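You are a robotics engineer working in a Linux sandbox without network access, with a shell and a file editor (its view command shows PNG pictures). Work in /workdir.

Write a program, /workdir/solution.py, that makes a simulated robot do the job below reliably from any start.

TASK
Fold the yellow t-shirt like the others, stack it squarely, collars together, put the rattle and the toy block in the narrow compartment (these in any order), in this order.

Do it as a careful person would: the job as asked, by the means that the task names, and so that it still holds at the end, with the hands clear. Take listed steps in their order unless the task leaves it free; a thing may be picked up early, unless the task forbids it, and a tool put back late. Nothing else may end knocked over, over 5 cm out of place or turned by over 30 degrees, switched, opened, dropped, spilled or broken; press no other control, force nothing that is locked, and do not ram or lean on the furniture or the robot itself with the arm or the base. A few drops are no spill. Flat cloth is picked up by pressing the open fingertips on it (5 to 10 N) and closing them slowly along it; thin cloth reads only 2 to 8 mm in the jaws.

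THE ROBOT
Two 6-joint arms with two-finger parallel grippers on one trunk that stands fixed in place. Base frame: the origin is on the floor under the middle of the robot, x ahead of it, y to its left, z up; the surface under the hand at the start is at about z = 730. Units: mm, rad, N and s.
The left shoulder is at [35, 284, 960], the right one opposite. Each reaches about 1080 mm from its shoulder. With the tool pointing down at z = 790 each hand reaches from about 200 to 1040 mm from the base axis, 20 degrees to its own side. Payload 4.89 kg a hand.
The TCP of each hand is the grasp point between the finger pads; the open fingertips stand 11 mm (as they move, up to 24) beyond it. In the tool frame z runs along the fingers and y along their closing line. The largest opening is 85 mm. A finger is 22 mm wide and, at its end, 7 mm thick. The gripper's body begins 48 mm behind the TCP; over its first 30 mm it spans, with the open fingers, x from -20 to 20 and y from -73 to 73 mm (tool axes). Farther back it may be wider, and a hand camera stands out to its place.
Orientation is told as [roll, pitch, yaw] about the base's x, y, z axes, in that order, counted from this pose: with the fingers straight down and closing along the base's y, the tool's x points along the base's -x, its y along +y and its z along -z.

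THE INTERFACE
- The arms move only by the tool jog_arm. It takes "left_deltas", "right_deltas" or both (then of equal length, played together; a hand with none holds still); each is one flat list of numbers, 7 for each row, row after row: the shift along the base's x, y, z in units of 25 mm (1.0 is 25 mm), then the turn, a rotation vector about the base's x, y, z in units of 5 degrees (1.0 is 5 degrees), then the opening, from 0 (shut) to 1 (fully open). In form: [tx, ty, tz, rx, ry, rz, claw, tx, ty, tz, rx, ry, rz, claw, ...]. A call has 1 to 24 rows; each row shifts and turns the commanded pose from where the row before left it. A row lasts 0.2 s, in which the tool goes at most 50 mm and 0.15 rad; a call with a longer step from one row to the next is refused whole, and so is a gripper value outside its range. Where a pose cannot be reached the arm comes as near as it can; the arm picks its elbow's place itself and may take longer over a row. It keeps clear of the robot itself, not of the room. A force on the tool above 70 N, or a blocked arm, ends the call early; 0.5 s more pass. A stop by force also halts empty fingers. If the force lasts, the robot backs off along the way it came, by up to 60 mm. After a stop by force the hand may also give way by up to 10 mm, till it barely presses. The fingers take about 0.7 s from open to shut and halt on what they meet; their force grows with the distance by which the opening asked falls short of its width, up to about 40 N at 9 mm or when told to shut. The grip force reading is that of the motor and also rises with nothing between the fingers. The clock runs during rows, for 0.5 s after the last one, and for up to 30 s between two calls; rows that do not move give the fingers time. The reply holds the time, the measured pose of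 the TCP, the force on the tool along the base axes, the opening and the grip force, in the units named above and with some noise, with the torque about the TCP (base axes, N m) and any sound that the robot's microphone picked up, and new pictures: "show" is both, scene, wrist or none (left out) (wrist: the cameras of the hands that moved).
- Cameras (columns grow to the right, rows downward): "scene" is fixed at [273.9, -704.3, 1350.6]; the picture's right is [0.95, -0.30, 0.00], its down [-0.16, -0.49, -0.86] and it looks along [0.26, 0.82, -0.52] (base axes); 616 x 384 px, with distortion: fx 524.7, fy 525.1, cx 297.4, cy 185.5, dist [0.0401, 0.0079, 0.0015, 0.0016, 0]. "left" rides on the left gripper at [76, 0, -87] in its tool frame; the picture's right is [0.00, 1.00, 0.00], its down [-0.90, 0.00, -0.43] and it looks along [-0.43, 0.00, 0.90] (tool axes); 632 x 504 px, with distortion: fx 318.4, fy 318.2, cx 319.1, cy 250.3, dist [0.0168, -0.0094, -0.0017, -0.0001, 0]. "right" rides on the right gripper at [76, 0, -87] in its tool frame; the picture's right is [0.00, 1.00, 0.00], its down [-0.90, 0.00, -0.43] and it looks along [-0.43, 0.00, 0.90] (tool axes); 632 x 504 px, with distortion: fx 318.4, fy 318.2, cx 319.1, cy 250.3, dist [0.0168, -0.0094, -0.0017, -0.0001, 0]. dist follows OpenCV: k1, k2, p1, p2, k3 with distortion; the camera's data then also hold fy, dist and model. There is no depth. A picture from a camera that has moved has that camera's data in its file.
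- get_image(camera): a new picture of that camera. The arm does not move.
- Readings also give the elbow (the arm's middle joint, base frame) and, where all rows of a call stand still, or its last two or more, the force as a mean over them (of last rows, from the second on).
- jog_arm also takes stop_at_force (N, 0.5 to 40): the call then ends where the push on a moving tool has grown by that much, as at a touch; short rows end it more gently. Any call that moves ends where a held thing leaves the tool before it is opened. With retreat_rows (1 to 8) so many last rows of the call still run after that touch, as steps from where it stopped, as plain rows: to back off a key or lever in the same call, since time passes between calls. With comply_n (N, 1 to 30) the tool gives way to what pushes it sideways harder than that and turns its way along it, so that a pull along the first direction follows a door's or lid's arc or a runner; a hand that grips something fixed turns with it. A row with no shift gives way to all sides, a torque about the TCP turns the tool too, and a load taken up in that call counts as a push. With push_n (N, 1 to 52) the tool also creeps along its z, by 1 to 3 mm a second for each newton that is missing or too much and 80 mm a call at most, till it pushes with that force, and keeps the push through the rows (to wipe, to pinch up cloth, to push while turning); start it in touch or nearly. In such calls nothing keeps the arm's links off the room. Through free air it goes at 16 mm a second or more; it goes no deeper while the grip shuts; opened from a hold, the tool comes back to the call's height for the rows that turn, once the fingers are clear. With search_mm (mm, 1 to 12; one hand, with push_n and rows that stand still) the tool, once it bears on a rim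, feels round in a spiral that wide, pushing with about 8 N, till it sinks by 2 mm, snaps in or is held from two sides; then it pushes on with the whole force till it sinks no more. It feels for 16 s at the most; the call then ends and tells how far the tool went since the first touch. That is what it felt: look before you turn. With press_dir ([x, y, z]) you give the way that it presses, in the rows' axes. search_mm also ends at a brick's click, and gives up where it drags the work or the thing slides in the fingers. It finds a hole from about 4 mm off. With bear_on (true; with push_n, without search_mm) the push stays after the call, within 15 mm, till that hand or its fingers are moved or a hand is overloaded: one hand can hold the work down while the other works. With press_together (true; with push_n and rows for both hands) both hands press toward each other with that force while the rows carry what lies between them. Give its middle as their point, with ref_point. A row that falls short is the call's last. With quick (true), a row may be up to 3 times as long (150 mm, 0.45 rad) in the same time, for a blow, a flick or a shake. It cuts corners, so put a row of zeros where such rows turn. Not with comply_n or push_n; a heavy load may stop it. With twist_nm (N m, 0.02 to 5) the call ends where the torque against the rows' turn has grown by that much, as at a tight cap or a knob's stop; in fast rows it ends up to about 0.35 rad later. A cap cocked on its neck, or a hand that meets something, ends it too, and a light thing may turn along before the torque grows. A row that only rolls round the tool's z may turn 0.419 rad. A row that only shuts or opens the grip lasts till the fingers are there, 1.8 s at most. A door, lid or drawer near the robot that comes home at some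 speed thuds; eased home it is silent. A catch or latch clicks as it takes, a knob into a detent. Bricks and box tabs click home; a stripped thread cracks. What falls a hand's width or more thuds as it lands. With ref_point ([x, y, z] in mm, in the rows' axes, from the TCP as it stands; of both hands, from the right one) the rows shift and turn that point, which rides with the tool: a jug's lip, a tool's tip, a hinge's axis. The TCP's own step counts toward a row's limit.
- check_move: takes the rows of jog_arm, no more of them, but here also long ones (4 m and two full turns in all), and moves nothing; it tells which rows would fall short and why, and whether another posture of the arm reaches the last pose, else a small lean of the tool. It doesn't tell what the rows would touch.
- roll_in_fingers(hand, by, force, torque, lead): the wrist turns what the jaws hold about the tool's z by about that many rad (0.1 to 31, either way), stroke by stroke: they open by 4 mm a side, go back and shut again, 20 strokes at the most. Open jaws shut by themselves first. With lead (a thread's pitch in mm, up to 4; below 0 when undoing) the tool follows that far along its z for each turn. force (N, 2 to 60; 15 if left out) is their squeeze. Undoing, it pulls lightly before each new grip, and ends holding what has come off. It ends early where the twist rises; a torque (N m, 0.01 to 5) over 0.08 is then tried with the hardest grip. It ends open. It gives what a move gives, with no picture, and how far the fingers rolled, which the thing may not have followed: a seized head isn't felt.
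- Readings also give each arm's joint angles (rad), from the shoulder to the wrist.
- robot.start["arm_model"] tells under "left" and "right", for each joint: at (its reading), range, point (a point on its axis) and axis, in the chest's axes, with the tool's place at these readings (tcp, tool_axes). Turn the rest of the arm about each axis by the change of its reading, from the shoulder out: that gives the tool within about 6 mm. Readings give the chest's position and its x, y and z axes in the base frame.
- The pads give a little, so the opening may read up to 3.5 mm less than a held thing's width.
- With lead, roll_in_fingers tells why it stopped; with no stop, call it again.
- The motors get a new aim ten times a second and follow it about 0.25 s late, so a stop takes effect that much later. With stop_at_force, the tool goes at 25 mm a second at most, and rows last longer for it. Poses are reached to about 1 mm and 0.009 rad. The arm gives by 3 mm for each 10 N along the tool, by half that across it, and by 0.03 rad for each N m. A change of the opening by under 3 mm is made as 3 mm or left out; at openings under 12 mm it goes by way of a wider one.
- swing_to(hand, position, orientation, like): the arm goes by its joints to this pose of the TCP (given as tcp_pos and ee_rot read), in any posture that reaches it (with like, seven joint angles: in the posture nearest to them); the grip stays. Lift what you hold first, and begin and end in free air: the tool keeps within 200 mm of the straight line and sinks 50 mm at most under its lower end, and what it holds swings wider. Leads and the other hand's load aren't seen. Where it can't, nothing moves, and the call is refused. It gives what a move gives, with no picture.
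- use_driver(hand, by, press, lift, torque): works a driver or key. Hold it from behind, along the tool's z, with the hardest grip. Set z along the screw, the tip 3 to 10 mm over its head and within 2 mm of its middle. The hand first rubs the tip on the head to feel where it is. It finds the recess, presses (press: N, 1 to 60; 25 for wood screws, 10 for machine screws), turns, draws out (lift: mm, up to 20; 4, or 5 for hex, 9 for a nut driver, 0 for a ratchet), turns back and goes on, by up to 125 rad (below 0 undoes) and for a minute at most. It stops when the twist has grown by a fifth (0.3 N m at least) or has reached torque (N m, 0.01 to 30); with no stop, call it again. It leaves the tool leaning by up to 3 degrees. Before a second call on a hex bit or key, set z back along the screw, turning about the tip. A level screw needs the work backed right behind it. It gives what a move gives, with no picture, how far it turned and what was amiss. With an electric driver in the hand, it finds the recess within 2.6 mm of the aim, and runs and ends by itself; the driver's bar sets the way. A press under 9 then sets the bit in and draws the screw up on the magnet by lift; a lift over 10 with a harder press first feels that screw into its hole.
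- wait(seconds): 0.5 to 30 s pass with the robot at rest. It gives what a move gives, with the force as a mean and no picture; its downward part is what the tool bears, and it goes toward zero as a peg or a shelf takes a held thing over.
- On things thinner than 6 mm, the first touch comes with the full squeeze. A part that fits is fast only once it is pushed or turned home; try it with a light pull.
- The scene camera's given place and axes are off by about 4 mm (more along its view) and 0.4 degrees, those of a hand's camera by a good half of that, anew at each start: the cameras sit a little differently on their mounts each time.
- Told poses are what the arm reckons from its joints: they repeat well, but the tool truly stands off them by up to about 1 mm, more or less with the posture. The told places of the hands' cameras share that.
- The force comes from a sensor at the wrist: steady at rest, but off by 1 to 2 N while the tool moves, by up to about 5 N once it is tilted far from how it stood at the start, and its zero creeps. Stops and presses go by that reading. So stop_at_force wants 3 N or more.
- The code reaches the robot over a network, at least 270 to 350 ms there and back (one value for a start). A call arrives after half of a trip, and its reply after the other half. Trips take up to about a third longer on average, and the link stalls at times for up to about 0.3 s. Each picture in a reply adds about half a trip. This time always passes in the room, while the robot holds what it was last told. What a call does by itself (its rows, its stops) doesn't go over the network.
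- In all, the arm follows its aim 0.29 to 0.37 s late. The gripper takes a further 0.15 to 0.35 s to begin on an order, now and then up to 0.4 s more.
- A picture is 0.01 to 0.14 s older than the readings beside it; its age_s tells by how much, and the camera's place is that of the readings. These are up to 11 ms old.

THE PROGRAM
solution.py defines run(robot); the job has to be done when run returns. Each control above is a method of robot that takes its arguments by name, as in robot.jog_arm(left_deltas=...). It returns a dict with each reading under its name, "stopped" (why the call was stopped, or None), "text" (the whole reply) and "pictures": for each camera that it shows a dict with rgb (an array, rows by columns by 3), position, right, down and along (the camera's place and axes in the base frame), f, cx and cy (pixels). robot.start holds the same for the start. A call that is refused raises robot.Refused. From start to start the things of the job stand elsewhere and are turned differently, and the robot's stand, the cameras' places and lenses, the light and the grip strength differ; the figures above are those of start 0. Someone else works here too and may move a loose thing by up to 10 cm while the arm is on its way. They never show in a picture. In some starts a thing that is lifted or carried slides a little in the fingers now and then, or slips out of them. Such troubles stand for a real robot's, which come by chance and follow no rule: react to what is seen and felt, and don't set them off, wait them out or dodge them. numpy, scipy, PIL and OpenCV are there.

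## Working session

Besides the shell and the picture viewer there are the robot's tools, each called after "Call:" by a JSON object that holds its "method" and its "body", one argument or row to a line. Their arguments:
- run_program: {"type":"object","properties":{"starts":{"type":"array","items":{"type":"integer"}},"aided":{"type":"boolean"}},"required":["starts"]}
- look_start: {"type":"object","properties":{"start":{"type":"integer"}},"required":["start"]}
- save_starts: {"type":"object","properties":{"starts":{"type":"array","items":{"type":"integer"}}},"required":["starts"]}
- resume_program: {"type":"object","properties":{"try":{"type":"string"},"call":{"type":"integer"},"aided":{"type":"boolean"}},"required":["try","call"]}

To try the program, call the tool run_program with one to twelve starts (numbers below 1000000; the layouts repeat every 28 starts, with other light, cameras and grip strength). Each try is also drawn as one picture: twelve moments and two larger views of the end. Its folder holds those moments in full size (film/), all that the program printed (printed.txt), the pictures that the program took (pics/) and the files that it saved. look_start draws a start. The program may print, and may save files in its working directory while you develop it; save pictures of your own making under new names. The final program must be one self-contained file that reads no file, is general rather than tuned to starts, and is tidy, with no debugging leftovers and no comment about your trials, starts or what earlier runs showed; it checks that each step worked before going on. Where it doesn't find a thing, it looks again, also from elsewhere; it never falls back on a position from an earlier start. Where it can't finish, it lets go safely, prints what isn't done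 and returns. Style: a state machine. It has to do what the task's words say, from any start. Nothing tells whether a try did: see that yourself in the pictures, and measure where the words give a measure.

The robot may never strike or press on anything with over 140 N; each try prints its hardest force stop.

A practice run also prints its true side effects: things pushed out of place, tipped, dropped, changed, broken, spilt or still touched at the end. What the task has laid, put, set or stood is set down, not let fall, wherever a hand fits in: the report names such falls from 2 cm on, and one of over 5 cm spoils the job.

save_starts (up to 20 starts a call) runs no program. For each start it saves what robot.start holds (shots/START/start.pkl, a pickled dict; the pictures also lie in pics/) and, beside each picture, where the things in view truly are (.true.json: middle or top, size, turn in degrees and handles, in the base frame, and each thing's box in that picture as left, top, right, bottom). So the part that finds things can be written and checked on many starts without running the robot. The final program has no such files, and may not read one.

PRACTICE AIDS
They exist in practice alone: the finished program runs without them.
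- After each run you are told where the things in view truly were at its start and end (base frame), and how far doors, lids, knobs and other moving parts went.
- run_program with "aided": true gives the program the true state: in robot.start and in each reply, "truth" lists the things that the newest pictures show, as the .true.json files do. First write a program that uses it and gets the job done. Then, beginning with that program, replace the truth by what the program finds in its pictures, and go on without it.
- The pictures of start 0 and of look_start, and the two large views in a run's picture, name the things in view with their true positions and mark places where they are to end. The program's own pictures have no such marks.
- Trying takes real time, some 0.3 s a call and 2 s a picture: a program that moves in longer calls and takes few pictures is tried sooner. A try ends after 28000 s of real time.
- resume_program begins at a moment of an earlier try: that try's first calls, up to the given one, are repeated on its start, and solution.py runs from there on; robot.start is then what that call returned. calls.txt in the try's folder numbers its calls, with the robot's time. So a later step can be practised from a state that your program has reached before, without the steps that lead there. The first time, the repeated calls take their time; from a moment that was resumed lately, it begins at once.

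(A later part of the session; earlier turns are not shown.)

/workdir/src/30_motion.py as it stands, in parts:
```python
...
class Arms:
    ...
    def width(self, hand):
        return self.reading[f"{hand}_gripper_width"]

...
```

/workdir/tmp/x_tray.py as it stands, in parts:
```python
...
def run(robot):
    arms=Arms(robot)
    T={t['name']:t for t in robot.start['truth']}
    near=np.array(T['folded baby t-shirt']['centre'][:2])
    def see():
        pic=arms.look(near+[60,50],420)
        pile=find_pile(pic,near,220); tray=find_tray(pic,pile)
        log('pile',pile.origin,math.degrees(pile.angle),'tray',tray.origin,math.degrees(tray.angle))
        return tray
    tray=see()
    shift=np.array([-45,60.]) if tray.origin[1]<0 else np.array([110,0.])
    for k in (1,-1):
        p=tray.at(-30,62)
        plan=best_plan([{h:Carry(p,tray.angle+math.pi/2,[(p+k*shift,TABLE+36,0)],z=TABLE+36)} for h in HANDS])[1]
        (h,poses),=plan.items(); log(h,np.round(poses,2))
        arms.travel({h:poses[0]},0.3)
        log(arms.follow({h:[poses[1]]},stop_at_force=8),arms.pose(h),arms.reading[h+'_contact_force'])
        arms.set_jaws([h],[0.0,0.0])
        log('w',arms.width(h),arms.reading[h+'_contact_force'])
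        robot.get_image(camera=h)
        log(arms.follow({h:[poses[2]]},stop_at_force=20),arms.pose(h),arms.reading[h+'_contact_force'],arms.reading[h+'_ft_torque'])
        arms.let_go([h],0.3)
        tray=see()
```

```bash
cd /workdir; cat src/60_moves.py
```

```text
# ---------------------------------------------------------------- the moves that fold

LAID = TABLE + 32
FOLDED_LENGTH, FOLDED_WIDTH = 174.0, 160.0
HEM_TRAVEL, HEM_WIPE, SLEEVE_SHORT = 66.0, 28.0, 6.0
# The ways of a fold, as (share of the distance, share of the height).
ARC = [((1 - math.cos(k * math.pi / 6)) / 2, math.sin(k * math.pi / 6)) for k in range(1, 7)]
PEAK = [(0.02, 0.08), (0.36, 0.92), (0.5, 1), (0.64, 0.92), (0.98, 0.1), (1, 0)]


def fold_stops(start, end, way, height, last_z, wipe):
    """The stops of a fold. The last one is for the open fingers, which wipe the pinched edge flat."""
    stops = [(start + share * (end - start), TABLE + 27 + share * (last_z - TABLE - 27) + rise * height) for share, rise in way]
    return stops + [(end + wipe * (end - start) / distance(start, end), last_z + 2)]


def trail_move(hand, grip, inward, middle, place, level=TABLE):
    """Hangs the shirt from one corner and drags it out in a line, towards the hand's own side."""
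    side = SIDE[hand]
    turn = wrap(place.angle - side * rad(69) - inward)
    way = [(-200, 1200), (-200, 1150), (-110, 1050), (40, 900), (170, 780), (200, 770)]
    stops = [(grip, level + 110, 0.0), (middle, 1200, turn)] + [(place.at(0, side * t), z, turn) for t, z in way]
    return Carry(grip, inward + side * rad(27), stops, slack=rad(45), z=level + 30)


def spread_move(hand, grip, inward, span, place):
    """One hand's part in hanging the shirt taut between two far corners and drawing it out."""
    side = SIDE[hand]
    turn = wrap(place.angle - side * math.pi / 2 - inward)
    way = [(-250, 1060), (-250, 1010), (-40, 790), (0, LAID)]
    stops = [(grip, 900, 0.0)] + [(place.at(s, side * span / 2), z, turn) for s, z in way]
    return Carry(grip, inward, stops, slack=rad(45), z=TABLE + 30)


def lay_flat_move(shirt, place):
    """Lifts the shirt by its shoulders and lays it down hem first; it turns over if it lay collar away."""
    flip = 1 if math.cos(place.angle - shirt.angle) > 0 else -1
    turn = wrap(place.angle - shirt.angle, math.pi)
    carries = {}
    for hand, side in SIDE.items():
        t = flip * side
        way = [(350, 1115), (350, 1080), (113, 800), (59, LAID)]
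        stops = [(shirt.at(120, t * 121), 1000, 0.0)] + [(place.at(s, side * 121), z, turn) for s, z in way]
        carries[hand] = Carry(shirt.at(62, t * 125), shirt.angle - t * rad(25), stops, slack=rad(15), z=TABLE + 30)
    return [carries]


def side_fold_move(outline, shirt, side):
    """Folds one side of the shirt, with its sleeve, towards the middle."""
    hem = outline.along(shirt, *sorted((side * 85, side * 110)))[1] - 15
    edge = abs(outline.across(shirt, hem - 10, hem + 5)[side > 0]) - 14
    stops = fold_stops(shirt.at(hem, side * edge), shirt.at(hem, side * (edge - HEM_TRAVEL)), ARC, 44, TABLE + 36, HEM_WIPE)
    corner = Carry(shirt.at(hem, side * edge), shirt.angle + math.pi / 2, stops, slack=rad(15), z=TABLE + 30)
    s, t = (shirt.local(outline.rim) * [1, side]).T
    tip = np.argmax(t - 0.45 * s)
    s, t = s[tip] + 4, t[tip] - 15
    short = 22 if t < 170 else SLEEVE_SHORT
    start, end = shirt.at(s, side * t), shirt.at(s, side * (FOLDED_WIDTH + short - t))
    stops = fold_stops(start, end, PEAK, 0.78 * (t - FOLDED_WIDTH / 2), TABLE + 38, 40)
    sleeve = Carry(start, shirt.angle + math.pi / 2, stops, slack=rad(45), z=TABLE + 30)
    return [{hand: corner, OTHER[hand]: sleeve} for hand in HANDS]


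def half_fold_move(outline, strip):
    """Folds the hem over to the shoulders."""
    collar, hem = outline.along(strip, -55, 55)
    right, left = outline.across(strip, hem - 25, hem - 8)
    apart = max(54, (left - right) / 2 - 20)
    carries = {}
    for hand, side in SIDE.items():
        t = (right + left) / 2 + side * apart
        s = outline.along(strip, t - 12, t + 12)[1] - 9
        start, end = strip.at(s, t), strip.at(2 * (collar + FOLDED_LENGTH) + 25 - s, side * apart)
        wipe = np.clip(end[0] - TRUNK_FRONT - 72, 0, 35)
        carries[hand] = Carry(start, strip.angle, fold_stops(start, end, PEAK, 115, TABLE + 45, wipe), z=TABLE + 31)
    return [carries]


def stack_move(outline, packet, length, pile, level=TABLE):
    """Lifts the folded shirt by its fold and lays it on the pile, collar first. packet points to the fold."""
    flip = 1 if math.cos(pile.angle - packet.angle) > 0 else -1
    turn = wrap(pile.angle - packet.angle, math.pi)
    hang = length - 11
    carries = {}
    for hand, side in SIDE.items():
        t = flip * side * 59
        s = outline.along(packet, t - 8, t + 8)[1] - 11
        stops = [(packet.at(s - back, t), level + rise, 0.0) for back, rise in ((0, 60), (85, 170), (105, 260))]
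        top, far = PILE_TOP + hang + 24, length / 2 + 10
        way = [(far, top + 30), (far, top - 13), (far - 80, top - 78), (far - 133, top - 126), (far - hang + 4, PILE_TOP + 37)]
        stops += [(pile.at(a, side * 59), z, turn) for a, z in way]
        carries[hand] = Carry(packet.at(s, t), packet.angle, stops, z=level + 34)
    return [carries]


# ---------------------------------------------------------------- where there is room to work

Work = collections.namedtuple("Work", "ground grips angles")
WORK = {
    "trail": Work(np.array([(-40, -250), (45, -250), (95, 50), (95, 215), (-100, 215), (-100, 50)]),
                  {"right": [(0, -200), (0, 170)], "left": [(0, 200), (0, -170)]}, {0: 0}),
    "spread": Work(np.array([(15, -215), (15, 215), (-170, 150), (-256, -115), (-170, -135)]),
                   {"right": [(0, -190), (-250, -190), (-170, 0)], "left": [(0, 190), (-250, 190)]},
                   {20: 0, 10: 0.1, 0: 0.3, -10: 0.8, -20: 1.5}),
    "flat": Work(PATTERN * (1.04, 1), {"right": [(335, -112), (335, 0), (96, 190), (59, -121)], "left": [(335, 112), (335, 0), (96, -190), (59, 121)]},
                 {0: 0, 10: 0.3, -10: 0.3, 20: 1.0, -20: 1.0}),
}


def reach_cost(hand, points):
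    radius = np.linalg.norm(points - SHOULDER[hand][:2], axis=-1)
    return (np.maximum(radius - 850, 0) / 60) ** 2 + (np.maximum(275 - points[..., 0], 0) / 25) ** 2 + (radius / 1200) ** 2


def best_place(work, table, room, toys):
    """(cost, Frame) of the best place for this kind of work; a toy in the way adds to the cost."""
    origins = Grid((table.front + 190, table.right + 400), (190, 400), 12.0).points.reshape(-1, 1, 2)
    rim = traced(np.vstack([work.ground, work.ground[:1]]), 30)
    options = []
    for degrees, extra in work.angles.items():
        turned = Frame(0, 0, rad(degrees))
        points = origins + turned.place(rim)
        cost = extra + (np.maximum(38 - room(points).min(1), 0) / 9) ** 2
        cost += (np.maximum(26 - table.inside(points).min(1), 0) / 7) ** 2
        for hand, grips in work.grips.items():
            cost += reach_cost(hand, origins + turned.place(grips)).sum(1)
        inner = origins + turned.place(np.vstack([rim, (rim + rim.mean(0)) / 2, rim.mean(0)]))
        for toy in toys:
            cost += 1.5 * (np.linalg.norm(inner - toy.origin, axis=-1).min(1) < TOY_ROOM)
        options.append((cost.min(), Frame(*origins[cost.argmin(), 0], rad(degrees))))
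    return min(options, key=lambda option: option[0])


TOY_ROOM = 85.0
TOY_GRIP_Z, TOY_LIFT = TABLE + 27, 46.0


def toy_moves(name, toy, spot, ways, fits):
    """The ways to take a toy to the spot: squarely and to lie along one of the ways, or anyhow if they are None."""
    rattle, anyhow = name == "rattle", ways is None
    lead = 26 if rattle else 0
    closings = [math.pi / 2] if rattle else [0, math.pi / 2]
    turns = np.radians([0, 25, -25, 50, -50]) if anyhow else [wrap(way - toy.angle) for way in ways]
    slack, most_lean = (rad(55 if rattle else 15), rad(63)) if anyhow else (rad(15 if rattle else 0), rad(40))
    moves = []
    for closing, turn, hand in itertools.product(closings, turns, HANDS):
        grip, end = toy.at(lead, 0), spot + lead * heading(toy.angle + turn)
        high = TOY_GRIP_Z + TOY_LIFT
        stops = [(grip, high, 0.0), (end, high, turn), (end, TOY_GRIP_Z - 4, turn)]
        moves.append({hand: Carry(grip, toy.angle + closing, stops, slack, TOY_GRIP_Z, most_lean, rad(6), fits)})
    return moves


def tray_moves(tray, goal, side):
    """Slides the tray by the outer wall of its narrow compartment."""
    z = TABLE + 36
    return [{hand: Carry(tray.at(s, side * 157), tray.angle + math.pi / 2,
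                         [(goal.at(s, side * 157), z, wrap(goal.angle - tray.angle))], z=z, most_lean=rad(50), more_lean=0)}
            for hand in HANDS for s in (-10, -60)]
```

```bash
cd /workdir; cat src/70_job.py; cat tmp/e5.py tmp/e4.py; cat tools/dev_tail.py tools/build.py
```

```text
# ---------------------------------------------------------------- the job

State = enum.Enum("State", "SURVEY MAKE_ROOM INSPECT HANG TRAIL SPREAD LAY_FLAT FOLD_SIDES FOLD_HALF STACK "
                           "CHECK_STACK RETURN_TRAY PUT_TOYS DONE")
SPREADING = (State.INSPECT, State.HANG, State.TRAIL, State.SPREAD, State.LAY_FLAT)
FOLDING = (State.FOLD_SIDES, State.FOLD_HALF)
STACKING = (State.STACK, State.CHECK_STACK)
MOST_VISITS = collections.defaultdict(lambda: 12, {State.SURVEY: 4, State.INSPECT: 30})
SEARCH_POINTS = [(750, -250), (750, 200), (500, -250), (500, 200), (1000, -250), (1000, 200), (750, 600)]


class Job:
    """The state machine. Each state is the method of its name and returns the state that follows."""

    def __init__(self, robot):
        self.arms, self.visits, self.misses = Arms(robot), collections.Counter(), 0
        self.table = self.tray = self.tray_home = self.pile = self.places = None
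        self.toys, self.toys_to_put = {}, list(TOY_SOLIDS)
        self.outline = self.shirt = self.shirt_at = self.shirt_level = None
        self.sides_to_fold, self.stacked = [], False

    def run(self, state=State.SURVEY):
        while state is not State.DONE:
            self.visits[state] += 1
            if self.visits[state] > MOST_VISITS[state]:
                state = self.give_up(state)
                continue
            try:
                state, self.misses = getattr(self, state.name.lower())(), 0
            except Setback as setback:
                state = self.recover(state, setback)
        self.finish()

    # ---- finding things

    def locate_tray(self, pictures=()):
        """Looks at the tray and the pile from above, searching for them if need be."""
        guesses = [self.pile.origin] if self.pile else [glimpse_pile(picture) for picture in pictures]
        for point in [guess for guess in guesses if guess is not None] + SEARCH_POINTS:
            for aim in ((70, 40), (70, 40), (110, 0)):
                picture = self.arms.look(np.add(point, aim), 440)
                glimpsed = glimpse_pile(picture)
                if glimpsed is None:
                    break
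                pile = find_pile(picture, glimpsed) if distance(glimpsed, point) < 70 else None
                tray = pile and find_tray(picture, [Frame(*pile.at(0, t), pile.angle) for t in (52, -52)], False)
                if tray:
                    self.pile, self.tray = pile, tray
                    return picture
                point = glimpsed
        raise Setback("the tray with the pile isn't found")

    def locate_loaded_tray(self):
        """Looks at the tray while the yellow shirt may hide the pile."""
        shifts = Grid((20, 20), 100, 40).points.reshape(-1, 2)
        for aim in ((60, 60), (0, 0), (120, 150)):
            picture = self.arms.look(self.tray.origin + aim, 440)
            tray = find_tray(picture, [self.tray.moved(shift) for shift in shifts], self.shirt_level > TABLE)
            if tray:
                self.note_tray_at(tray)
                return picture
        raise Setback("the tray isn't found")

    def note_tray_at(self, tray):
        if self.shirt_level > TABLE:
            self.shirt_at = tray.place(self.tray.local(self.shirt_at))
        self.pile, self.tray = self.pile_with(tray), tray

    def pile_with(self, tray):
        return Frame(*tray.place(self.tray.local(self.pile.origin)), self.pile.angle + tray.angle - self.tray.angle)

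    def narrow_side(self):
        return -np.sign(self.tray.local(self.pile.origin)[1])

    def can_pinch_at(self, point):
        """Whether the fingers meet nothing there but cloth and the table."""
        return point[0] > self.table.front + 16 and (np.abs(self.tray.local(point)) > (145, 185)).any()

    def on_free_table(self):
        outside_tray = self.table.room(self.table.under(self.tray))
        return lambda points: (self.table.inside(points) > 4) & (outside_tray(points) > 5)

    def locate_toy(self, name):
        near = [self.toys[name].origin] if name in self.toys else []
        around = [(self.table.front + u, self.tray.origin[1] + v) for u in (560, 330) for v in (380, 80, 620)]
        for point, height in [(point, 330) for point in near] + [(point, 470) for point in near + around]:
            picture = self.arms.look(np.add(point, (30, 0)), height)
            found = find_toys(picture, point, 400, self.on_free_table())
            self.toys.update({other: frame for other, (_, frame) in found.items()})
            if name in found:
                return
        raise Setback(f"the {name} isn't found")

    def observe(self, ahead=110, thickness=3):
        """Finds the shirt's outline, with as many pictures as it takes to see all of it."""
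        grid = Grid(self.shirt_at, 480, 1.5)
        known, mask, flower = (np.zeros(grid.points.shape[:2], bool) for _ in range(3))
        aims = [self.shirt_at + shift for shift in ((ahead, 0), (100, -250), (100, 250), (330, 0), (-80, 0))]
        for _ in range(6):
            view = TopView(self.arms.look(aims.pop(0), 470), grid, self.shirt_level + thickness)
            mask |= view.shirt() & ~known
            flower |= view.flower() & ~known
            known |= view.seen
            hidden = grown(mask, 5) & ~known
            if hidden.sum() > 12:
                aims.insert(0, grid.points[part_with_most(hidden, hidden)].mean(0) + (70, 0))
            elif mask.any():
                self.outline = Outline(grid, part_with_most(closed(mask, 5), mask), flower)
                self.shirt_at = self.outline.centre
                return self.outline
            if not aims:
                break
        raise Setback("the shirt isn't found")

    def planned(self, alternatives):
        """The best plan that the hands can get to; after misses, the next best."""
        plans = [plan for _, plan in ranked_plans(alternatives)
                 if self.arms.routes_to({hand: poses[0] for hand, poses in plan.items()}, parked=True)]
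        if not plans:
            raise Setback("the hands can't get there")
        return plans[self.misses // 2 % len(plans)]

    # ---- making room

    def survey(self):
        pictures = [self.arms.robot.start["pictures"][hand] for hand in ("right", "left")] if self.pile is None else []
        self.arms.measure_empty_width()
        pictures.append(self.locate_tray(pictures))
        self.tray_home = self.tray_home or self.tray
        for shift in ((-200, 100), (200, 300), (-200, 560), (200, 560)):
            pictures.append(self.arms.look(self.tray.origin + shift, 470))
        self.table = TableMap()
        for picture in pictures:
            self.table.add(picture)
        self.table.find_edges(self.tray)
        sightings = [(score, name, frame) for picture in pictures
                     for name, (score, frame) in find_toys(picture, self.tray.origin + (0, 250), 420, self.on_free_table()).items()]
        self.toys = {name: frame for _, name, frame in sorted(sightings, key=lambda sighting: sighting[0])}
        for name in TOY_SOLIDS:
            if name not in self.toys:
                self.locate_toy(name)
        self.table.settle(self.tray, self.toys.values())
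        if not self.table.cloth.any():
            raise Setback("the yellow shirt isn't found")
        self.shirt_at, self.shirt_level = self.table.grid.points[self.table.cloth].mean(0), TABLE
        return State.MAKE_ROOM

    def toys_in(self, cells, margin):
        room = self.table.room(cells)
        return [name for name, toy in self.toys.items() if room(footprint(name, toy)).min() < margin]

    def cost_of_sliding(self, goal):
        """What it costs to slide the tray there, with the toys that have to give way; infinite if it can't go."""
        if goal is self.tray:
            return 0.0
        swept, corners = self.table.under(self.tray, goal), goal.place(TRAY[0][:, :2])
        on_table = self.table.front + 15 < corners[:, 0].min() and corners[:, 0].max() < self.table.back - 15
        if not on_table or (swept & self.table.taken).any() or not best_plan(tray_moves(self.tray, goal, self.narrow_side())):
            return math.inf
        plans = [self.plan_toy(name, self.toys[name].origin, None, self.toys) for name in self.toys_in(swept, 20)]
        return 1.2 + distance(goal.origin, self.tray.origin) / 300 + sum(1 + plan[0] / 3 if plan else math.inf for plan in plans)

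    def rearrange(self, tray, needed):
        """Takes the toys off the needed cells and out of the tray's way, and slides the tray to its place."""
        swept = self.table.under(self.tray, tray) & (tray is not self.tray)
        for name in sorted(self.toys, key=lambda name: self.toys[name].origin[0]):
            if name in self.toys_in(needed, 35) + self.toys_in(swept, 20):
                self.set_aside(name, needed | swept | self.table.cloth, self.toys[name].origin)
        if tray is not self.tray:
            self.slide_tray(tray)

    def make_room(self):
        """Chooses the places to work at, with the tray where it is or pushed back, and clears them."""
        if self.visits[State.MAKE_ROOM] > 1:
            self.locate_loaded_tray()
        options = []
        for tray in [self.tray] + [Frame(*(self.tray_home.origin + (push, 0)), 0) for push in (50, 90, 120, 150, 175)]:
            sliding = self.cost_of_sliding(tray)
            if sliding < math.inf:
                room = self.table.room(self.table.taken | self.table.under(tray))
                places = {kind: best_place(work, self.table, room, self.toys.values()) for kind, work in WORK.items()}
                options.append((1.5 * sliding + sum(cost for cost, _ in places.values()), tray, places))
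        _, tray, places = min(options, key=lambda option: option[0])
        self.places = {kind: frame for kind, (_, frame) in places.items()}
        self.rearrange(tray, self.table.grid.drawn([self.places[kind].place(work.ground) for kind, work in WORK.items()]))
        return State.INSPECT

    def slide_tray(self, goal):
        plan = self.planned(tray_moves(self.tray, goal, self.narrow_side()))
        (hand, (hover, grip, end)), = plan.items()
        self.arms.travel({hand: hover}, opening=0.35)
        self.arms.follow({hand: [backed_off(grip, 30)]})
        blocked = self.arms.follow({hand: [grip]}, stop_at_force=8)
        if not blocked:
            self.arms.set_jaws([hand], [0.0, 0.0])
        if blocked or not 2 < self.arms.width(hand) < 12:
            self.arms.let_go([hand], 0.35)
            raise Missed("the tray's wall was missed")
        blocked = self.arms.follow({hand: [end]}, stop_at_force=18)
        self.arms.let_go([hand], 0.35)
        if blocked:
            raise Setback("the tray doesn't slide")
        self.note_tray_at(goal)

    # ---- the toys

    def plan_toy(self, name, spot, ways, toys):
        def fits(hand, grip):
            arm, fingers = links(hand, grip), grip[:2] + np.outer([-44, 44], heading(grip[3] + math.pi / 2))
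            return all(room(fingers).min() > 12 and clears(arm, room, height) for room, height in obstacles)

        table = self.table
        others = table.grid.drawn([footprint(other, toy) for other, toy in toys.items() if other != name])
        pile = table.grid.drawn([self.pile.place(box(PILE_LENGTH, PILE_WIDTH, 0, 0)[:, :2])])
        obstacles = [(table.room(table.under(self.tray)), 30), (table.room(table.taken | others), 50),
                     (table.room(pile), 90), (table.tall, 320)]
        return best_plan(toy_moves(name, toys[name], spot, ways, fits))

    def move_toy(self, name, spot, ways, floor):
        """Takes the toy to the spot and sets it down. Returns False if no hand can do that."""
        for _ in range(4):
            toy, plan = self.toys[name], self.plan_toy(name, spot, ways, self.toys)
            if plan is None:
                return False
            (hand, (hover, grip, lifted, over, down)), = plan[1].items()
            self.arms.travel({hand: hover}, opening=1.0)
            found = find_toys(self.arms.picture(hand), toy.origin, 190, self.on_free_table(), wholly=False)
            if name in found:
                self.toys[name] = found[name][1]
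            else:
                self.locate_toy(name)
                self.arms.travel({hand: hover}, opening=1.0)
            seen = self.toys[name]
            if distance(seen.origin, toy.origin) < 12 and abs(wrap(seen.angle - toy.angle, math.pi / 2)) < rad(12):
                grip[:2] += seen.origin - toy.origin
                break
        else:
            raise Setback(f"the {name} doesn't keep its place")
        self.arms.opening[hand] = 0.8
        self.arms.follow({hand: [backed_off(grip, 45)]})
        blocked = self.arms.follow({hand: [grip]}, stop_at_force=8)
        if not blocked:
            self.arms.set_jaws([hand], [0.0, 0.0])
        if blocked or not 20 < self.arms.width(hand) < 60:
            self.arms.let_go([hand], 0.8)
            raise Missed(f"the {name} was missed")
        self.arms.carry({hand: [lifted, over]}, pace=30)
        self.toys[name] = Frame(*spot, seen.angle + over[3] - lifted[3])
        self.set_down(hand, raised(down, down[2] + floor - TABLE))
        return True

    def set_down(self, hand, pose):
        self.arms.follow({hand: [pose]}, stop_at_force=5)
        held = self.arms.width(hand)
        self.arms.let_go([hand], min(1.0, (held + 14) / 85))
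        if held < 8:
            raise Setback("the toy has slipped from the fingers")

    def set_aside(self, name, needed, near):
        """Puts the toy on a free spot, well in reach and close to near, where it doesn't block the other."""
        def in_reach(toys):
            return all(self.plan_toy(other, toy.origin, None, toys) for other, toy in toys.items() if other != name)

        points = self.table.grid.points[::3, ::3].reshape(-1, 2)
        free = self.table.room(self.table.taken | self.table.under(self.tray))(points) > 80
        free &= (self.table.room(needed)(points) > TOY_ROOM) & (self.table.inside(points) > 70)
        for other, toy in self.toys.items():
            free &= (other == name) | (np.linalg.norm(points - toy.origin, axis=1) > 125)
        points = points[free]
        cost = np.linalg.norm(points - near, axis=1) / 150 + np.minimum(*(reach_cost(hand, points) for hand in HANDS))
        spots = points[np.argsort(cost)]
        could_block = in_reach({other: toy for other, toy in self.toys.items() if other != name})
        while len(spots):
            blocks = could_block and not in_reach({**self.toys, name: Frame(*spots[0], self.toys[name].angle)})
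            if not blocks and self.move_toy(name, spots[0], None, TABLE):
                return
            spots = spots[np.linalg.norm(spots - spots[0], axis=1) > 50]
        raise Setback(f"there is no spot for the {name}")

    def put_toys(self):
        """Looks into the narrow compartment and fetches a toy that is still missing there."""
        picture = self.locate_loaded_tray()
< truncated lines 283-427 >
...)
        return self.shirt, length

    def stack(self):
        packet, length = self.packet()
        self.locate_tray()
        self.table.cloth = self.table.grid.drawn([self.outline.rim])
        options = []
        for tray in [self.tray] + [self.tray_home.moved((-x, y)) for x in (0, 60, 120) for y in (0, 60, 120)]:
            cost = self.cost_of_sliding(tray) + 1.2 * (distance(tray.origin, self.tray_home.origin) > 15)
            if cost < math.inf and not (self.table.under(self.tray, tray) & grown(self.table.cloth, 11)).any():
                plan = best_plan(stack_move(self.outline, packet, length, self.pile_with(tray)))
                options += [(cost + 1.3 * plan[0], tray)] if plan else []
        if not options:
            raise Setback("the pile is out of reach")
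        tray = min(options, key=lambda option: option[0])[1]
        if tray is not self.tray:
            self.rearrange(tray, self.table.cloth)
            self.locate_tray()
        self.lay_on_pile(packet, length, self.pile)
        return State.CHECK_STACK

    def lay_on_pile(self, packet, length, aim):
        plan = self.planned(stack_move(self.outline, packet, length, aim, self.shirt_level))
        self.arms.pinch(plan, opening=0.45, force=7)
        self.arms.carry({hand: poses[2:5] for hand, poses in plan.items()}, pace=30)
        self.arms.carry({hand: poses[5:6] for hand, poses in plan.items()}, pace=30, rest=5)
        self.shirt, self.shirt_at, self.shirt_level = aim.moved(0, math.pi), aim.origin, PILE_TOP
        self.table.cloth[:] = False
        self.arms.carry({hand: poses[6:] for hand, poses in plan.items()}, pace=25)
        self.arms.let_go(HANDS, 0.45)

    def check_stack(self):
        """Measures the shirt against the pile; if its edges are off, it is lifted and laid again."""
        packet, length = self.packet()
        if not self.outline.shows_print(Frame(*packet.at(-length / 2, 0), packet.angle)):
            raise Setback("the shirt's front isn't on top")
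        local = self.pile.local(self.outline.rim)
        edges_off = np.array([local.min(0), local.max(0)]) - np.outer([-0.5, 0.5], [PILE_LENGTH, PILE_WIDTH])
        turn_off = wrap(packet.angle + math.pi - self.pile.angle)
        patience = self.visits[State.CHECK_STACK] < 3
        if np.abs(edges_off).max() > (19 if patience else 24) or abs(turn_off) > rad(9 if patience else 12):
            self.lay_on_pile(packet, length, self.pile.moved(self.pile.origin - self.pile.place(edges_off.mean(0) / 2)))
            return State.CHECK_STACK
        self.stacked = True
        return State.RETURN_TRAY

    def return_tray(self):
        if self.visits[State.RETURN_TRAY] > 1:
            self.locate_loaded_tray()
        if distance(self.tray.origin, self.tray_home.origin) < 20:
            return State.PUT_TOYS
        self.rearrange(self.tray_home, self.table.cloth)
        return State.RETURN_TRAY

    # ---- when something goes wrong

    def release(self):
        """Lowers whatever the hands hold until it rests, and lets go."""
        hands = [hand for hand in HANDS if self.arms.opening[hand] == 0]
        for hand in hands:
            pose = self.arms.pose(hand)
            low = leaned_into_reach(hand, raised(pose, min(pose[2], LAID)))
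            with contextlib.suppress(Setback):
                if self.arms.holds(hand) and low is not None:
                    self.arms.follow({hand: [low]}, stop_at_force=5)
            with contextlib.suppress(Setback):
                self.arms.let_go([hand], 0.75)

    def recover(self, state, setback):
        """Tells the state from which the job goes on after a setback."""
        missed = isinstance(setback, Missed)
        self.misses += missed
        if state in SPREADING and state is not State.TRAIL and sum(self.arms.holds(hand) for hand in HANDS) == 1:
            return state if missed else State.TRAIL
        self.release()
        if state is State.PUT_TOYS:
            self.toys_to_put.reverse()
        if state in SPREADING:
            return State.INSPECT
        if state in FOLDING + STACKING and missed:
            return state
        if state in FOLDING:
            return State.INSPECT
        return State.MAKE_ROOM if state in STACKING else state

    def give_up(self, state):
        """Leaves out what can't be done, and goes on with what is left."""
        self.release()
        if state in (State.SURVEY, State.PUT_TOYS):
            return State.DONE
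        return State.PUT_TOYS if state is State.RETURN_TRAY else State.RETURN_TRAY

    def finish(self):
        with contextlib.suppress(Setback):
            self.arms.park(HANDS)
        undone = ([] if self.stacked else ["folding and stacking the shirt"]) + [f"putting the {name} away" for name in self.toys_to_put]
        print("Not done: " + ", ".join(undone) if undone else "The job is done.")


def run(robot):
    Job(robot).run()
Job.make_room=lambda self: State.PUT_TOYS
_c0=Arms.carry
def _snap(arms,h,tag):
    out=_J['robot'].get_image(camera=h);p=arms.pose(h)
    for t in out.get('truth') or []:
        if t['name'] in TOY_SOLIDS and distance(t['centre'],p)<60: log('    HELD',tag,'t=%.1f'%out['clock'],t['name'],'rel',(np.array(t['centre'])-p[:3]).round(),'tilt',t.get('tilt'),'foot',t.get('foot_top_z'),'w%.1f'%out[h+'_gripper_width'],'F%.1f'%out[h+'_gripper_force'])
    _J['k']=_J.get('k',0)+1;cv2.imwrite('h%02d_%s.png'%(_J['k'],tag),out['pictures'][h]['rgb'][130:450,160:480,::-1])
def _c1(self,paths,pace=35.0,rest=0):
    (h,(lifted,over)),=paths.items()
    _snap(self,h,'grip');_c0(self,{h:[lifted]},pace);_snap(self,h,'lift')
    _c0(self,{h:[(lifted+over)/2]},pace);_snap(self,h,'mid');_c0(self,{h:[over]},pace);_snap(self,h,'over')
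Arms.carry=_c1
_PILES= [[696.0, -248.0], [869.0, -162.0], [696.0, -350.0], [854.0, -276.0], [807.0, -206.0], [852.0, -312.0], [797.0, -345.0], [713.0, 56.0], [738.0, -276.0], [662.0, -375.0], [873.0, -356.0], [678.0, -235.0], [728.0, -208.0], [847.0, -321.0], [653.0, -202.0], [666.0, -239.0], [601.0, -180.0], [593.0, -172.0], [741.0, -351.0], [926.0, -356.0], [553.0, -261.0], [797.0, -372.0], [555.0, -217.0], [824.0, -172.0], [666.0, -238.0], [788.0, -151.0], [836.0, -209.0], [687.0, 162.0]]
def _lid(job):
    p=job.tray_home.place(job.tray.local(job.pile.origin));return int(np.argmin(np.linalg.norm(np.array(_PILES)-p,axis=1)))
def closeup(job,pt,tag,h=235):
    pic=job.arms.look(np.add(pt,(25,0)),h);v=TopView(pic,Grid(pt,110,0.7),TABLE+8);_J['cu']=_J.get('cu',0)+1
    cv2.imwrite('c%d_%s.png'%(_J['cu'],tag),v.rgb.astype(np.uint8)[:,:,::-1].transpose(1,0,2)[::-1,::-1])


_cs=Job.check_stack
def _cs2(self):
    r=_cs(self)
    local = self.pile.local(self.outline.rim)
    log('RESULT edges',(np.array([local.min(0), local.max(0)]) - np.outer([-0.5, 0.5], [PILE_LENGTH, PILE_WIDTH])).ravel().round(),'turn %.1f'%math.degrees(wrap(self.shirt.angle+math.pi-self.pile.angle)))
    if r is State.RETURN_TRAY:
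        side_views(self)
        if _lid(self)%3==0:
            for s,t in ((-68,-50),(-68,0),(-68,50),(10,-25),(10,25),(45,0)):
                pt=self.pile.at(s,t)
                plan=best_plan([{h:Carry(pt,self.pile.angle,[],slack=rad(90),z=PILE_TOP+30)} for h in HANDS])
                if not plan: continue
                (h,(hov,g)),=plan[1].items()
                self.arms.travel({h:backed_off(g,45)},0.2);self.arms.follow({h:[g]},stop_at_force=5);log('    pat',s,t,_pp(self.arms.pose(h)))
                self.arms.follow({h:[backed_off(g,60)]})
            self.observe(ahead=50, thickness=12);side_views(self)
    return r
Job.check_stack=_cs2


# ======== dev only
import pickle, zlib, base64, time, traceback, functools
np.set_printoptions(precision=2, suppress=True, linewidth=200)
_J = {}
def log(*a):
    with open('log.txt', 'a') as f: f.write(' '.join(str(v) for v in a) + '\n')
Frame.__repr__ = lambda f: 'F(%.0f %.0f %.0f)' % (*f.origin, math.degrees(f.angle))
def _short(v):
    if isinstance(v, tuple): return '(' + ' '.join(_short(x) for x in v) + ')'
    if isinstance(v, float): return '%.1f' % v
    return str(v)
def _spy(cls, name, args=False):
    f = getattr(cls, name)
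    def g(*a, **k):
        r = f(*a, **k); log('   ', name, _short(a[1:]) if args else '', _short(r)); return r
    setattr(cls, name, g)
for _n in ('shoulders', 'whole', 'squared', 'shows_print'): _spy(Outline, _n)
def _pp(p): return '[%.0f %.0f %.0f y%.0f l%.0f]' % (*p[:3], math.degrees(p[3]), math.degrees(math.hypot(*p[4:])))
_bp = Job.planned
def _planned(self, alt):
    p = _bp(self, alt)
    for h, ps in p.items(): log('    plan', h, *[_pp(q) for q in ps[1:]])
    return p
Job.planned = _planned
_pin = Arms.pinch
def _pinch(self, plan, *a, **k):
    try: _pin(self, plan, *a, **k)
    finally: log('    pinch', *[h + _pp(self.pose(h)) + ' w%.1f' % self.width(h) for h in plan])
Arms.pinch = _pinch
_car = Arms.carry
def _carry(self, paths, *a, **k):
    try: _car(self, paths, *a, **k)
    finally: log('    carry', *[h + _pp(self.pose(h)) + ' w%.1f' % self.width(h) for h in paths])
Arms.carry = _carry
_obs = Job.observe
def _observe(self, *a, **k):
    o = _obs(self, *a, **k); log('    outline', o.centre.round(), 'area %.0f' % o.area, 'pic', _J['robot'].npic)
    pic = _J['robot'].pic; g = Grid(o.centre, 260, 1.3); v = TopView(pic, g, self.shirt_level + 3)
    im = v.rgb.astype(np.uint8)[:, :, ::-1].copy()
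    for p in g.index(o.rim[::4]).round().astype(int): cv2.circle(im, tuple(int(x) for x in p), 0, (0, 0, 255))
    cv2.imwrite('o%02d_%s.png' % (len(_J.setdefault('obs', [])), _J['state']), im.transpose(1, 0, 2)[::-1, ::-1]); _J['obs'].append(1)
    return o
Job.observe = _observe
def _dump(job):
    def conv(v):
        if isinstance(v, Frame): return ('F', *v.origin, v.angle)
        if isinstance(v, Outline): return ('O', v.grid.corner, v.grid.cell, v.mask)
        if isinstance(v, TableMap): return ('T', v.bare, v.cloth, v.taken, v.front, v.back, v.right)
        if isinstance(v, dict): return {k: conv(x) for k, x in v.items()}
        return v
    return zlib.compress(pickle.dumps({k: conv(v) for k, v in job.__dict__.items() if k not in ('arms', 'visits')}))
def _load(job, blob):
    def conv(v):
        if isinstance(v, dict): return {k: conv(x) for k, x in v.items()}
        if isinstance(v, tuple) and isinstance(v[0], str):
            if v[0] == 'F': return Frame(*v[1:])
            if v[0] == 'O':
                half = v[3].shape[0] * v[2] / 2
                return Outline(Grid(v[1] + half, half, v[2]), v[3], v[3] & False)
            t = TableMap(); t.bare, t.cloth, t.taken, t.front, t.back, t.right = v[1:]
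            if t.front: t.tall = t.room(t.taken & (t.grid.points[..., 0] > t.front + 470))
            return t
        return v
    job.__dict__.update(conv(pickle.loads(zlib.decompress(blob))))
class _Stop(BaseException): pass
def _wrap(st):
    name = st.name.lower(); f = getattr(Job, name)
    def g(self):
        r = _J['robot']; _J['state'] = name
        log('==', st.name, 'call', r.n, 't=%.0f' % self.arms.reading['clock'], 'real %.0f' % (time.time() - _J['t0']))
        open('s%03d_%s.bin' % (r.n, st.name), 'wb').write(_dump(self))
        if st.name in STOP_AT or self.visits[st] > MAX_VISITS.get(st.name, 99): raise _Stop()
        try: out = f(self)
        except Setback as e:
            log('  !!', type(e).__name__, e, '| line', traceback.extract_tb(e.__traceback__)[1].lineno); print('!!', st.name, str(e)[:80]); raise
        if name in ('survey', 'make_room', 'stack'):
            log('    tray', self.tray, 'pile', self.pile, 'toys', self.toys, 'edges', np.round([self.table.front, self.table.back, self.table.right]), self.places)
        return out
    setattr(Job, name, g)
for _s in State:
    if _s is not State.DONE: _wrap(_s)
class _Proxy:
    def __init__(s, r, n): s.r, s.n, s.start, s.Refused, s.npic = r, n, r.start, r.Refused, 0
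    def jog_arm(s, **k):
        s.n += 1; out = s.r.jog_arm(**k)
        if (out['stopped'] and 'stop_at_force' not in k) or any('out of reach' in key for key in out): log('    TEXT', out['text'][:900].replace('\n', ' | '))
        if 'sound' in out['text'].lower() or 'thud' in out['text']: log('    SOUND', [l for l in out['text'].split('\n') if 'sound' in l.lower() or 'thud' in l])
        return out
    def get_image(s, **k):
        out = s.r.get_image(**k); s.n += 1; s.npic += 1; s.pic = out['pictures'][k['camera']]
        for t in out.get('truth') or []:
            if t['name'] == 'baby t-shirt' and _J.get('last') != str(t['centre']) + str(t['top_z']):
                _J['last'] = str(t['centre']) + str(t['top_z']); log('    truth', t['centre'], 'top', t['top_z'], 'open', t['lies_open'], 'corners', t['corners'])
        return out
def run(robot):
    _J['t0'] = time.time(); _J['robot'] = _Proxy(robot, CALL0)
    job = Job(_J['robot'])
    if BLOB: _load(job, base64.b64decode(BLOB))
    try: job.run(State[FIRST])
    except _Stop: log('stopped (dev)')
    log('end call', _J['robot'].n, 't=%.0f' % job.arms.reading['clock'], 'real %.0f' % (time.time() - _J['t0']))
def side_views(job, z=790):
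    """low views of the shirt, from the left and from the front"""
    arms = job.arms; c = job.shirt_at
    for name, way, hand in (('L', job.shirt.angle + math.pi / 2 * (1 if math.cos(job.shirt.angle) < 0 else -1), 'left'), ('F', wrap(job.shirt.angle, math.pi), 'right')):
        for tilt in (76, 70, 64, 58, 50):
            tilt = rad(tilt); d = 290
            pose = pose_at(c - d * math.sin(tilt) * heading(way), z + d * math.cos(tilt), wrap(way), (tilt - CAMERA_TILT) * heading(way))
            pose[:3] -= turn_of(pose) @ CAMERA_OFFSET
            if pose[2] > 795 and links(hand, pose) is not None: break
        else: continue
        try:
            arms.park([OTHER[hand]]); arms.travel({hand: pose}, 1.0)
        except Setback: continue
        pic = arms.picture(hand); im = pic['rgb'][::-1, ::-1, ::-1][170:330, 170:460]
        cv2.imwrite('v%s%d.png' % (name, _J['robot'].n), cv2.resize(im, None, fx=1.5, fy=1.5, interpolation=cv2.INTER_CUBIC))
    arms.park(HANDS)
#!/usr/bin/env python3
# build.py final | build.py [stop=A,B] [from=runs/X/sNNN_STATE.bin] [max=HANG:2,..] [first=STATE]
import sys,glob,base64,os,py_compile
os.chdir('/workdir')
src=''.join(open(f).read() for f in sorted(glob.glob('src/[1-9]0_*.py')))
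a=dict(x.split('=',1) if '=' in x else (x,1) for x in sys.argv[1:])
if 'final' not in a:
    blob,first,n='','SURVEY',0
    if 'from' in a:
        blob=base64.b64encode(open(a['from'],'rb').read()).decode();b=os.path.basename(a['from'])[:-4];n=int(b[1:4]);first=b[5:]
    mx={k:int(v) for k,v in (x.split(':') for x in a.get('max','').split(',') if x)}
    src+=open('tools/dev_tail.py').read()+f"\nSTOP_AT={a.get('stop','').split(',')}\nMAX_VISITS={mx}\nCALL0={n}\nFIRST={a.get('first',first)!r}\nBLOB={blob!r}\n"
    if 'extra' in a: src+=open(a['extra']).read()
open('solution.py','w').write(src);py_compile.compile('solution.py',doraise=True)
```

```bash
cd /workdir; sed -n 278,432p src/70_job.py; cat tools/ed.py
```

```text
        raise Setback(f"there is no spot for the {name}")

    def put_toys(self):
        """Looks into the narrow compartment and fetches a toy that is still missing there."""
        picture = self.locate_loaded_tray()
        compartment = Frame(*self.tray.at(0, self.narrow_side() * COMPARTMENT_OFFSET), self.tray.angle)
        inside = find_toys_in(picture, compartment)
        self.toys = {name: toy for name, toy in self.toys.items() if name not in inside}
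        self.toys_to_put = [name for name in dict.fromkeys(self.toys_to_put + list(TOY_SOLIDS)) if name not in inside]
        if not self.toys_to_put:
            return State.DONE
        name = self.toys_to_put[0]
        self.locate_toy(name)
        end = -np.sign(sum(inside.values())) or (1 if name == "rattle" else -1)
        spot = compartment.at(end * (48 if name == "rattle" else 66), 0)
        ways = compartment.angle + np.radians([0, 180, 12, 168, -12, 192] if name == "rattle" else range(0, 360, 30))
        if not self.move_toy(name, spot, ways, TRAY_FLOOR):
            self.set_aside(name, self.table.under(self.tray), self.tray.at(-150, self.narrow_side() * 270))
        return State.PUT_TOYS

    # ---- spreading the shirt

    def inspect(self):
        outline = self.observe()
        misfit, self.shirt = outline.shoulders()
        if misfit > 6.5:
            self.shirt = None
            return State.HANG
        facing = math.cos(self.shirt.angle - self.places["flat"].angle)
        if outline.shows_print(self.shirt) != (facing < 0):
            return State.HANG
        misfit, whole = outline.whole(self.shirt)
        if misfit < 5 and distance(whole.at(170, 0), self.places["flat"].at(170, 0)) < 45 and facing > 0.95:
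            self.shirt, self.sides_to_fold = whole, [-1, 1]
            return State.FOLD_SIDES
        return State.LAY_FLAT if best_plan(lay_flat_move(self.shirt, self.places["flat"])) else State.HANG

    def hang(self):
        """The right hand takes a corner: of a spread shirt, one that will bring its back to the top."""
        outline = self.outline

        def merit(corner):
            tip, _, sticks_out = corner
            if self.shirt is None:
                return sticks_out + (outline.centre[1] - tip[1]) / 1500 + distance(tip, outline.centre) / 3000
            side = 1 if outline.shows_print(self.shirt) else -1
            return -min(distance(tip, self.shirt.at(s, side * t)) for s, t in (SLEEVE_TIP, (LENGTH, HALF_WIDTH)))

        grips = [(tip + 18 * heading(inward), inward, TABLE) for tip, inward, _ in sorted(outline.corners(), key=merit, reverse=True)]
        grips = [grip for grip in grips if self.can_pinch_at(grip[0])]
        on_pile = outline.points[(np.abs(self.pile.local(outline.points)) < 55).all(1)]
        if len(on_pile):
            grips.append((on_pile[np.argmax(outline.depth_at(on_pile))], self.pile.angle, PILE_TOP + 15))
        for hand in ("right", "left"):
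            for grip, inward, level in grips:
                move = trail_move(hand, grip, inward, outline.centre, self.places["trail"], level)
                plan = best_plan([{hand: move}])
                if plan:
                    self.arms.pinch(plan[1])
                    self.drag_out(hand, plan[1][hand][2:])
                    return State.SPREAD
        raise Setback("no corner of the shirt is in reach")

    def drag_out(self, hand, poses):
        self.shirt_at, self.shirt_level = poses[1][:2], TABLE
        self.arms.carry({hand: poses[:3]}, rest=3)
        self.shirt_at = self.places["trail"].origin
        self.arms.carry({hand: poses[3:]})

    def trail(self):
        """The one hand that holds the shirt drags it out anew."""
        hand = next(hand for hand in HANDS if self.arms.holds(hand))
        self.arms.park([OTHER[hand]])
        here = self.arms.pose(hand)
        move = trail_move(hand, here[:2], here[3] - SIDE[hand] * rad(117), here[:2], self.places["trail"], max(TABLE, here[2] - 110))
        way = move.from_grip(hand, pose_at(here, here[2], here[3]))
        if way is None:
            raise Setback("the shirt can't be dragged out from here")
        self.drag_out(hand, way[1])
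        return State.SPREAD

    def spread(self):
        """The free hand takes the far end of the trail; if that is long enough, both spread the shirt."""
        holder = next(hand for hand in HANDS if self.arms.holds(hand))
        free, here = OTHER[holder], self.arms.pose(holder)
        outline = self.observe(ahead=60)
        reaches = np.linalg.norm(outline.rim - here[:2], axis=1)
        far = np.argmax(reaches)
        inward = outline.inward(24)[far]
        grip = outline.rim[far] + 17 * heading(inward)
        if reaches.min() > 130 or not self.can_pinch_at(grip):
            self.release()
            raise Setback("the shirt doesn't trail from the hand")
        span = distance(grip, here) - 8
        place = self.places["spread"]
        held = spread_move(holder, here[:2], here[3] - SIDE[holder] * math.pi / 2, span, place).from_grip(holder, here)
        plan = held and agree({holder: [(held[0], [here, here] + held[1])],
                               free: spread_move(free, grip, inward, span, place).ways(free)})
        if span < 345 or not plan:
            self.arms.pinch(self.planned([{free: Carry(grip, inward, [], slack=rad(90), z=TABLE + 30)}]))
            self.arms.let_go([holder])
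            return State.TRAIL
        self.arms.pinch({free: plan[1][free]})
        self.shirt_at = place.at(-90, 0)
        self.arms.carry({hand: poses[2:] for hand, poses in plan[1].items()})
        self.arms.let_go(HANDS)
        return State.INSPECT

    def lay_flat(self):
        plan = self.planned(lay_flat_move(self.shirt, self.places["flat"]))
        self.arms.pinch(plan)
        self.shirt_at = self.places["flat"].at(190, 0)
        self.arms.carry({hand: poses[2:4] for hand, poses in plan.items()}, rest=4)
        self.arms.carry({hand: poses[4:] for hand, poses in plan.items()})
        self.arms.let_go(HANDS)
        return State.INSPECT

    # ---- folding and stacking

    def fold(self, alternatives, opening, pace):
        """Pinches the cloth, lays it over and wipes it flat."""
        plan, self.outline = self.planned(alternatives), None
        self.arms.pinch(plan, opening)
        self.arms.carry({hand: poses[2:-1] for hand, poses in plan.items()}, pace)
        self.arms.set_jaws(plan, [0.45] * 3)
        self.arms.follow({hand: poses[-1:] for hand, poses in plan.items()}, pace=20)
        self.arms.lift_off(plan)

    def fold_sides(self):
        side = self.sides_to_fold[0]
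        self.fold(side_fold_move(self.outline or self.observe(), self.shirt, side), opening=0.35, pace=25)
        edge = abs(self.observe().across(self.shirt, 0, LENGTH)[side > 0])
        if edge > FOLDED_WIDTH / 2 + 18:
            raise Setback("the side didn't stay folded")
        self.sides_to_fold.pop(0)
        return State.FOLD_SIDES if self.sides_to_fold else State.FOLD_HALF

    def fold_half(self):
        strip, length, width = (self.outline or self.observe()).squared(self.shirt)
        if abs(length - LENGTH) > 25 or abs(width - FOLDED_WIDTH) > 24:
            raise Setback("the folded sides are untidy")
        self.fold(half_fold_move(self.outline, strip), opening=0.4, pace=28)
        self.shirt, self.shirt_at = strip, strip.at(-85, 0)
        return State.STACK

    def packet(self):
        """Looks at the folded shirt. Returns its frame, which points to the fold, and its length."""
        self.shirt, length, width = self.observe(ahead=50, thickness=12).squared(self.shirt)
        if abs(length - FOLDED_LENGTH) > 26 or abs(width - FOLDED_WIDTH) > 26:
            raise Setback("the folded shirt has the wrong size")
        return self.shirt, length

    def stack(self):
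        packet, length = self.packet()
        self.locate_tray()
def sub(p,a,b,n=1):
    import glob
    p=glob.glob(f'/workdir/src/{p}*')[0] if not p.startswith(('tools','tmp')) else '/workdir/'+p
    s=open(p).read(); assert s.count(a)>=1,(p,a); assert n!=1 or s.count(a)==1,('many',p,a); open(p,'w').write(s.replace(a,b))
def between(p,a,b,new):
    import glob
    p=glob.glob(f'/workdir/src/{p}*')[0]
    s=open(p).read(); i=s.index(a); j=s.index(b,i); open(p,'w').write(s[:i]+new+s[j:])
```

```bash
cd /workdir; python3 - <<'E'
s=open('tmp/e5.py').read()
s=s.replace("out['clock']","arms.reading['clock']").replace("out[h+'_gripper_width']","arms.width(h)").replace("out[h+'_gripper_force']","arms.reading[h+'_gripper_force']")
open('tmp/e5.py','w').write(s)
E
tools/build.py max=SURVEY:2,PUT_TOYS:6 extra=tmp/e5.py; cat runs/030_start393/log.txt | tail -40; tail -30 runs/030_start417/log.txt
```

```text
    plan right [579 160 760 y-1 l0] [579 158 762 y-1 l0] [578 115 814 y-1 l0] [578 97 821 y-1 l0] [577 79 818 y-1 l0] [576 36 774 y-1 l0] [576 33 768 y-1 l0] [575 -7 770 y-1 l0]
    pinch left[848 104 756 y-1 l0] w4.8 right[579 161 756 y-1 l0] w3.9
    carry left[846 39 763 y-1 l0] w4.5 right[576 33 766 y-1 l0] w3.9
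    truth [678.0, 8.0, 738.0] top 766.0 open 0.55 corners [[854.0, -78.0, 742.0], [850.0, 74.0, 738.0], [531.0, 89.0, 735.0], [530.0, -65.0, 740.0]]
    outline [688.   4.] area 54850 pic 13
== FOLD_HALF call 86 t=250 real 768
    squared  (F(686 4 -3) 361.1 163.2)
    plan left [851 54 761 y-93 l0] [845 54 767 y-93 l0] [739 60 869 y-93 l0] [695 62 881 y-93 l0] [652 65 874 y-93 l0] [546 70 786 y-93 l0] [540 71 775 y-93 l0] [505 73 777 y-93 l0]
    plan right [852 -64 761 y87 l0] [846 -64 767 y87 l0] [735 -58 869 y87 l0] [689 -55 881 y87 l0] [644 -53 874 y87 l0] [533 -47 786 y87 l0] [526 -46 775 y87 l0] [491 -44 777 y87 l0]
    pinch left[850 53 758 y-93 l0] w3.6 right[852 -64 758 y87 l0] w3.9
    carry left[539 71 772 y-93 l1] w3.6 right[526 -47 773 y87 l0] w3.3
== STACK call 94 t=277 real 895
    truth [605.0, 12.0, 742.0] top 765.0 open 0.28 corners [[675.0, -66.0, 743.0], [677.0, 86.0, 735.0], [521.0, 88.0, 744.0], [505.0, -52.0, 740.0]]
    outline [596.   8.] area 26507 pic 14
    squared  (F(591 9 -2) 177.3 163.1)
    plan left [978 40 766 y-0 l30] [799 43 766 y1 l30]
    plan left [671 65 764 y-92 l0] [671 65 790 y-92 l0] [586 68 900 y-92 l0] [566 69 990 y-92 l0] [962 -100 995 y-85 l42] [962 -100 952 y-85 l39] [883 -107 887 y-85 l18] [830 -112 839 y-85 l6] [801 -114 812 y-85 l0]
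    plan right [664 -53 764 y88 l0] [664 -53 790 y88 l0] [579 -50 900 y88 l0] [559 -49 990 y88 l0] [973 -218 995 y95 l15] [973 -218 952 y95 l12] [893 -225 887 y95 l0] [840 -229 839 y95 l0] [811 -232 812 y95 l0]
    pinch left[671 64 762 y-93 l0] w7.5 right[665 -53 762 y88 l0] w7.5
    carry left[566 69 987 y-92 l0] w7.2 right[559 -49 987 y88 l1] w7.2
    carry left[962 -100 994 y-85 l42] w6.3 right[973 -218 995 y95 l15] w6.9
    carry left[801 -115 814 y-85 l1] w6.3 right[812 -232 813 y95 l0] w7.2
    tray F(868 -116 2) pile F(869 -168 5) toys {'rattle': F(916 330 267), 'toy block': F(847 221 18)} edges [ 484. 1179. -275.] {'trail': F(616 1 0), 'spread': F(724 -35 20), 'flat': F(508 1 0)}
== CHECK_STACK call 119 t=357 real 1169
    truth [865.0, -166.0, 789.0] top 810.0 open 0.29 corners [[804.0, -248.0, 794.0], [953.0, -245.0, 792.0], [941.0, -92.0, 784.0], [786.0, -101.0, 794.0]]
    outline [ 871. -170.] area 26878 pic 17
    squared  (F(872 -169 185) 182.1 172.7)
    shows_print  True
RESULT edges [ 0. -7.  4.  3.] turn -0.5
== RETURN_TRAY call 129 t=388 real 1204
== PUT_TOYS call 129 t=388 real 1204
    carry left[798 -9 802 y2 l0] w39.9
== PUT_TOYS call 143 t=421 real 1245
    truth [873.0, -235.0, 789.0] top 810.0 open 0.29 corners [[822.0, -324.0, 794.0], [970.0, -302.0, 792.0], [940.0, -152.0, 784.0], [786.0, -180.0, 794.0]]
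    carry left[786 -89 803 y-171 l0] w39.9
== PUT_TOYS call 158 t=458 real 1279
    truth [875.0, -241.0, 789.0] top 810.0 open 0.29 corners [[824.0, -331.0, 794.0], [971.0, -308.0, 792.0], [940.0, -158.0, 784.0], [787.0, -187.0, 794.0]]
    carry left[873 -75 803 y-182 l10] w35.1
== PUT_TOYS call 173 t=497 real 1311
end call 178 t=513 real 1321
    carry left[874 -86 989 y-86 l18] w4.7 right[882 -204 989 y94 l0] w7.3
    carry left[718 -98 814 y-86 l0] w4.7 right[727 -216 813 y94 l0] w7.3
    tray F(780 -100 1) pile F(782 -152 4) toys {'rattle': F(890 232 268), 'toy block': F(790 186 80)} edges [ 384. 1075. -263.] {'trail': F(516 13 0), 'spread': F(624 -35 20), 'flat': F(408 -23 0)}
== CHECK_STACK call 109 t=334 real 1080
    truth [779.0, -150.0, 788.0] top 809.0 open 0.28 corners [[719.0, -231.0, 796.0], [869.0, -222.0, 784.0], [867.0, -78.0, 780.0], [703.0, -82.0, 796.0]]
    outline [ 786. -151.] area 27639 pic 15
    squared  (F(788 -151 182) 188.7 162.9)
    shows_print  True
RESULT edges [-0. -2. 12. -0.] turn -1.9
== RETURN_TRAY call 119 t=364 real 1111
== PUT_TOYS call 119 t=364 real 1111
    carry left[711 4 803 y-88 l0] w40.0
== PUT_TOYS call 133 t=397 real 1147
    carry left[852 11 803 y1 l0] w35.6
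== PUT_TOYS call 148 t=436 real 1193
    truth [772.0, -210.0, 788.0] top 809.0 open 0.28 corners [[710.0, -290.0, 796.0], [860.0, -284.0, 784.0], [861.0, -139.0, 780.0], [696.0, -141.0, 796.0]]
  !! Setback there is no spot for the rattle | line 1327
== PUT_TOYS call 154 t=454 real 1234
  !! Setback there is no spot for the rattle | line 1327
== PUT_TOYS call 160 t=498 real 1282
  !! Setback there is no spot for the rattle | line 1327
== PUT_TOYS call 166 t=542 real 1330
  !! Setback there is no spot for the rattle | line 1327
== PUT_TOYS call 172 t=586 real 1380
  !! Setback there is no spot for the rattle | line 1327
== PUT_TOYS call 178 t=631 real 1436
  !! Setback there is no spot for the rattle | line 1327
== PUT_TOYS call 184 t=675 real 1482
stopped (dev)
end call 184 t=675 real 1482
```

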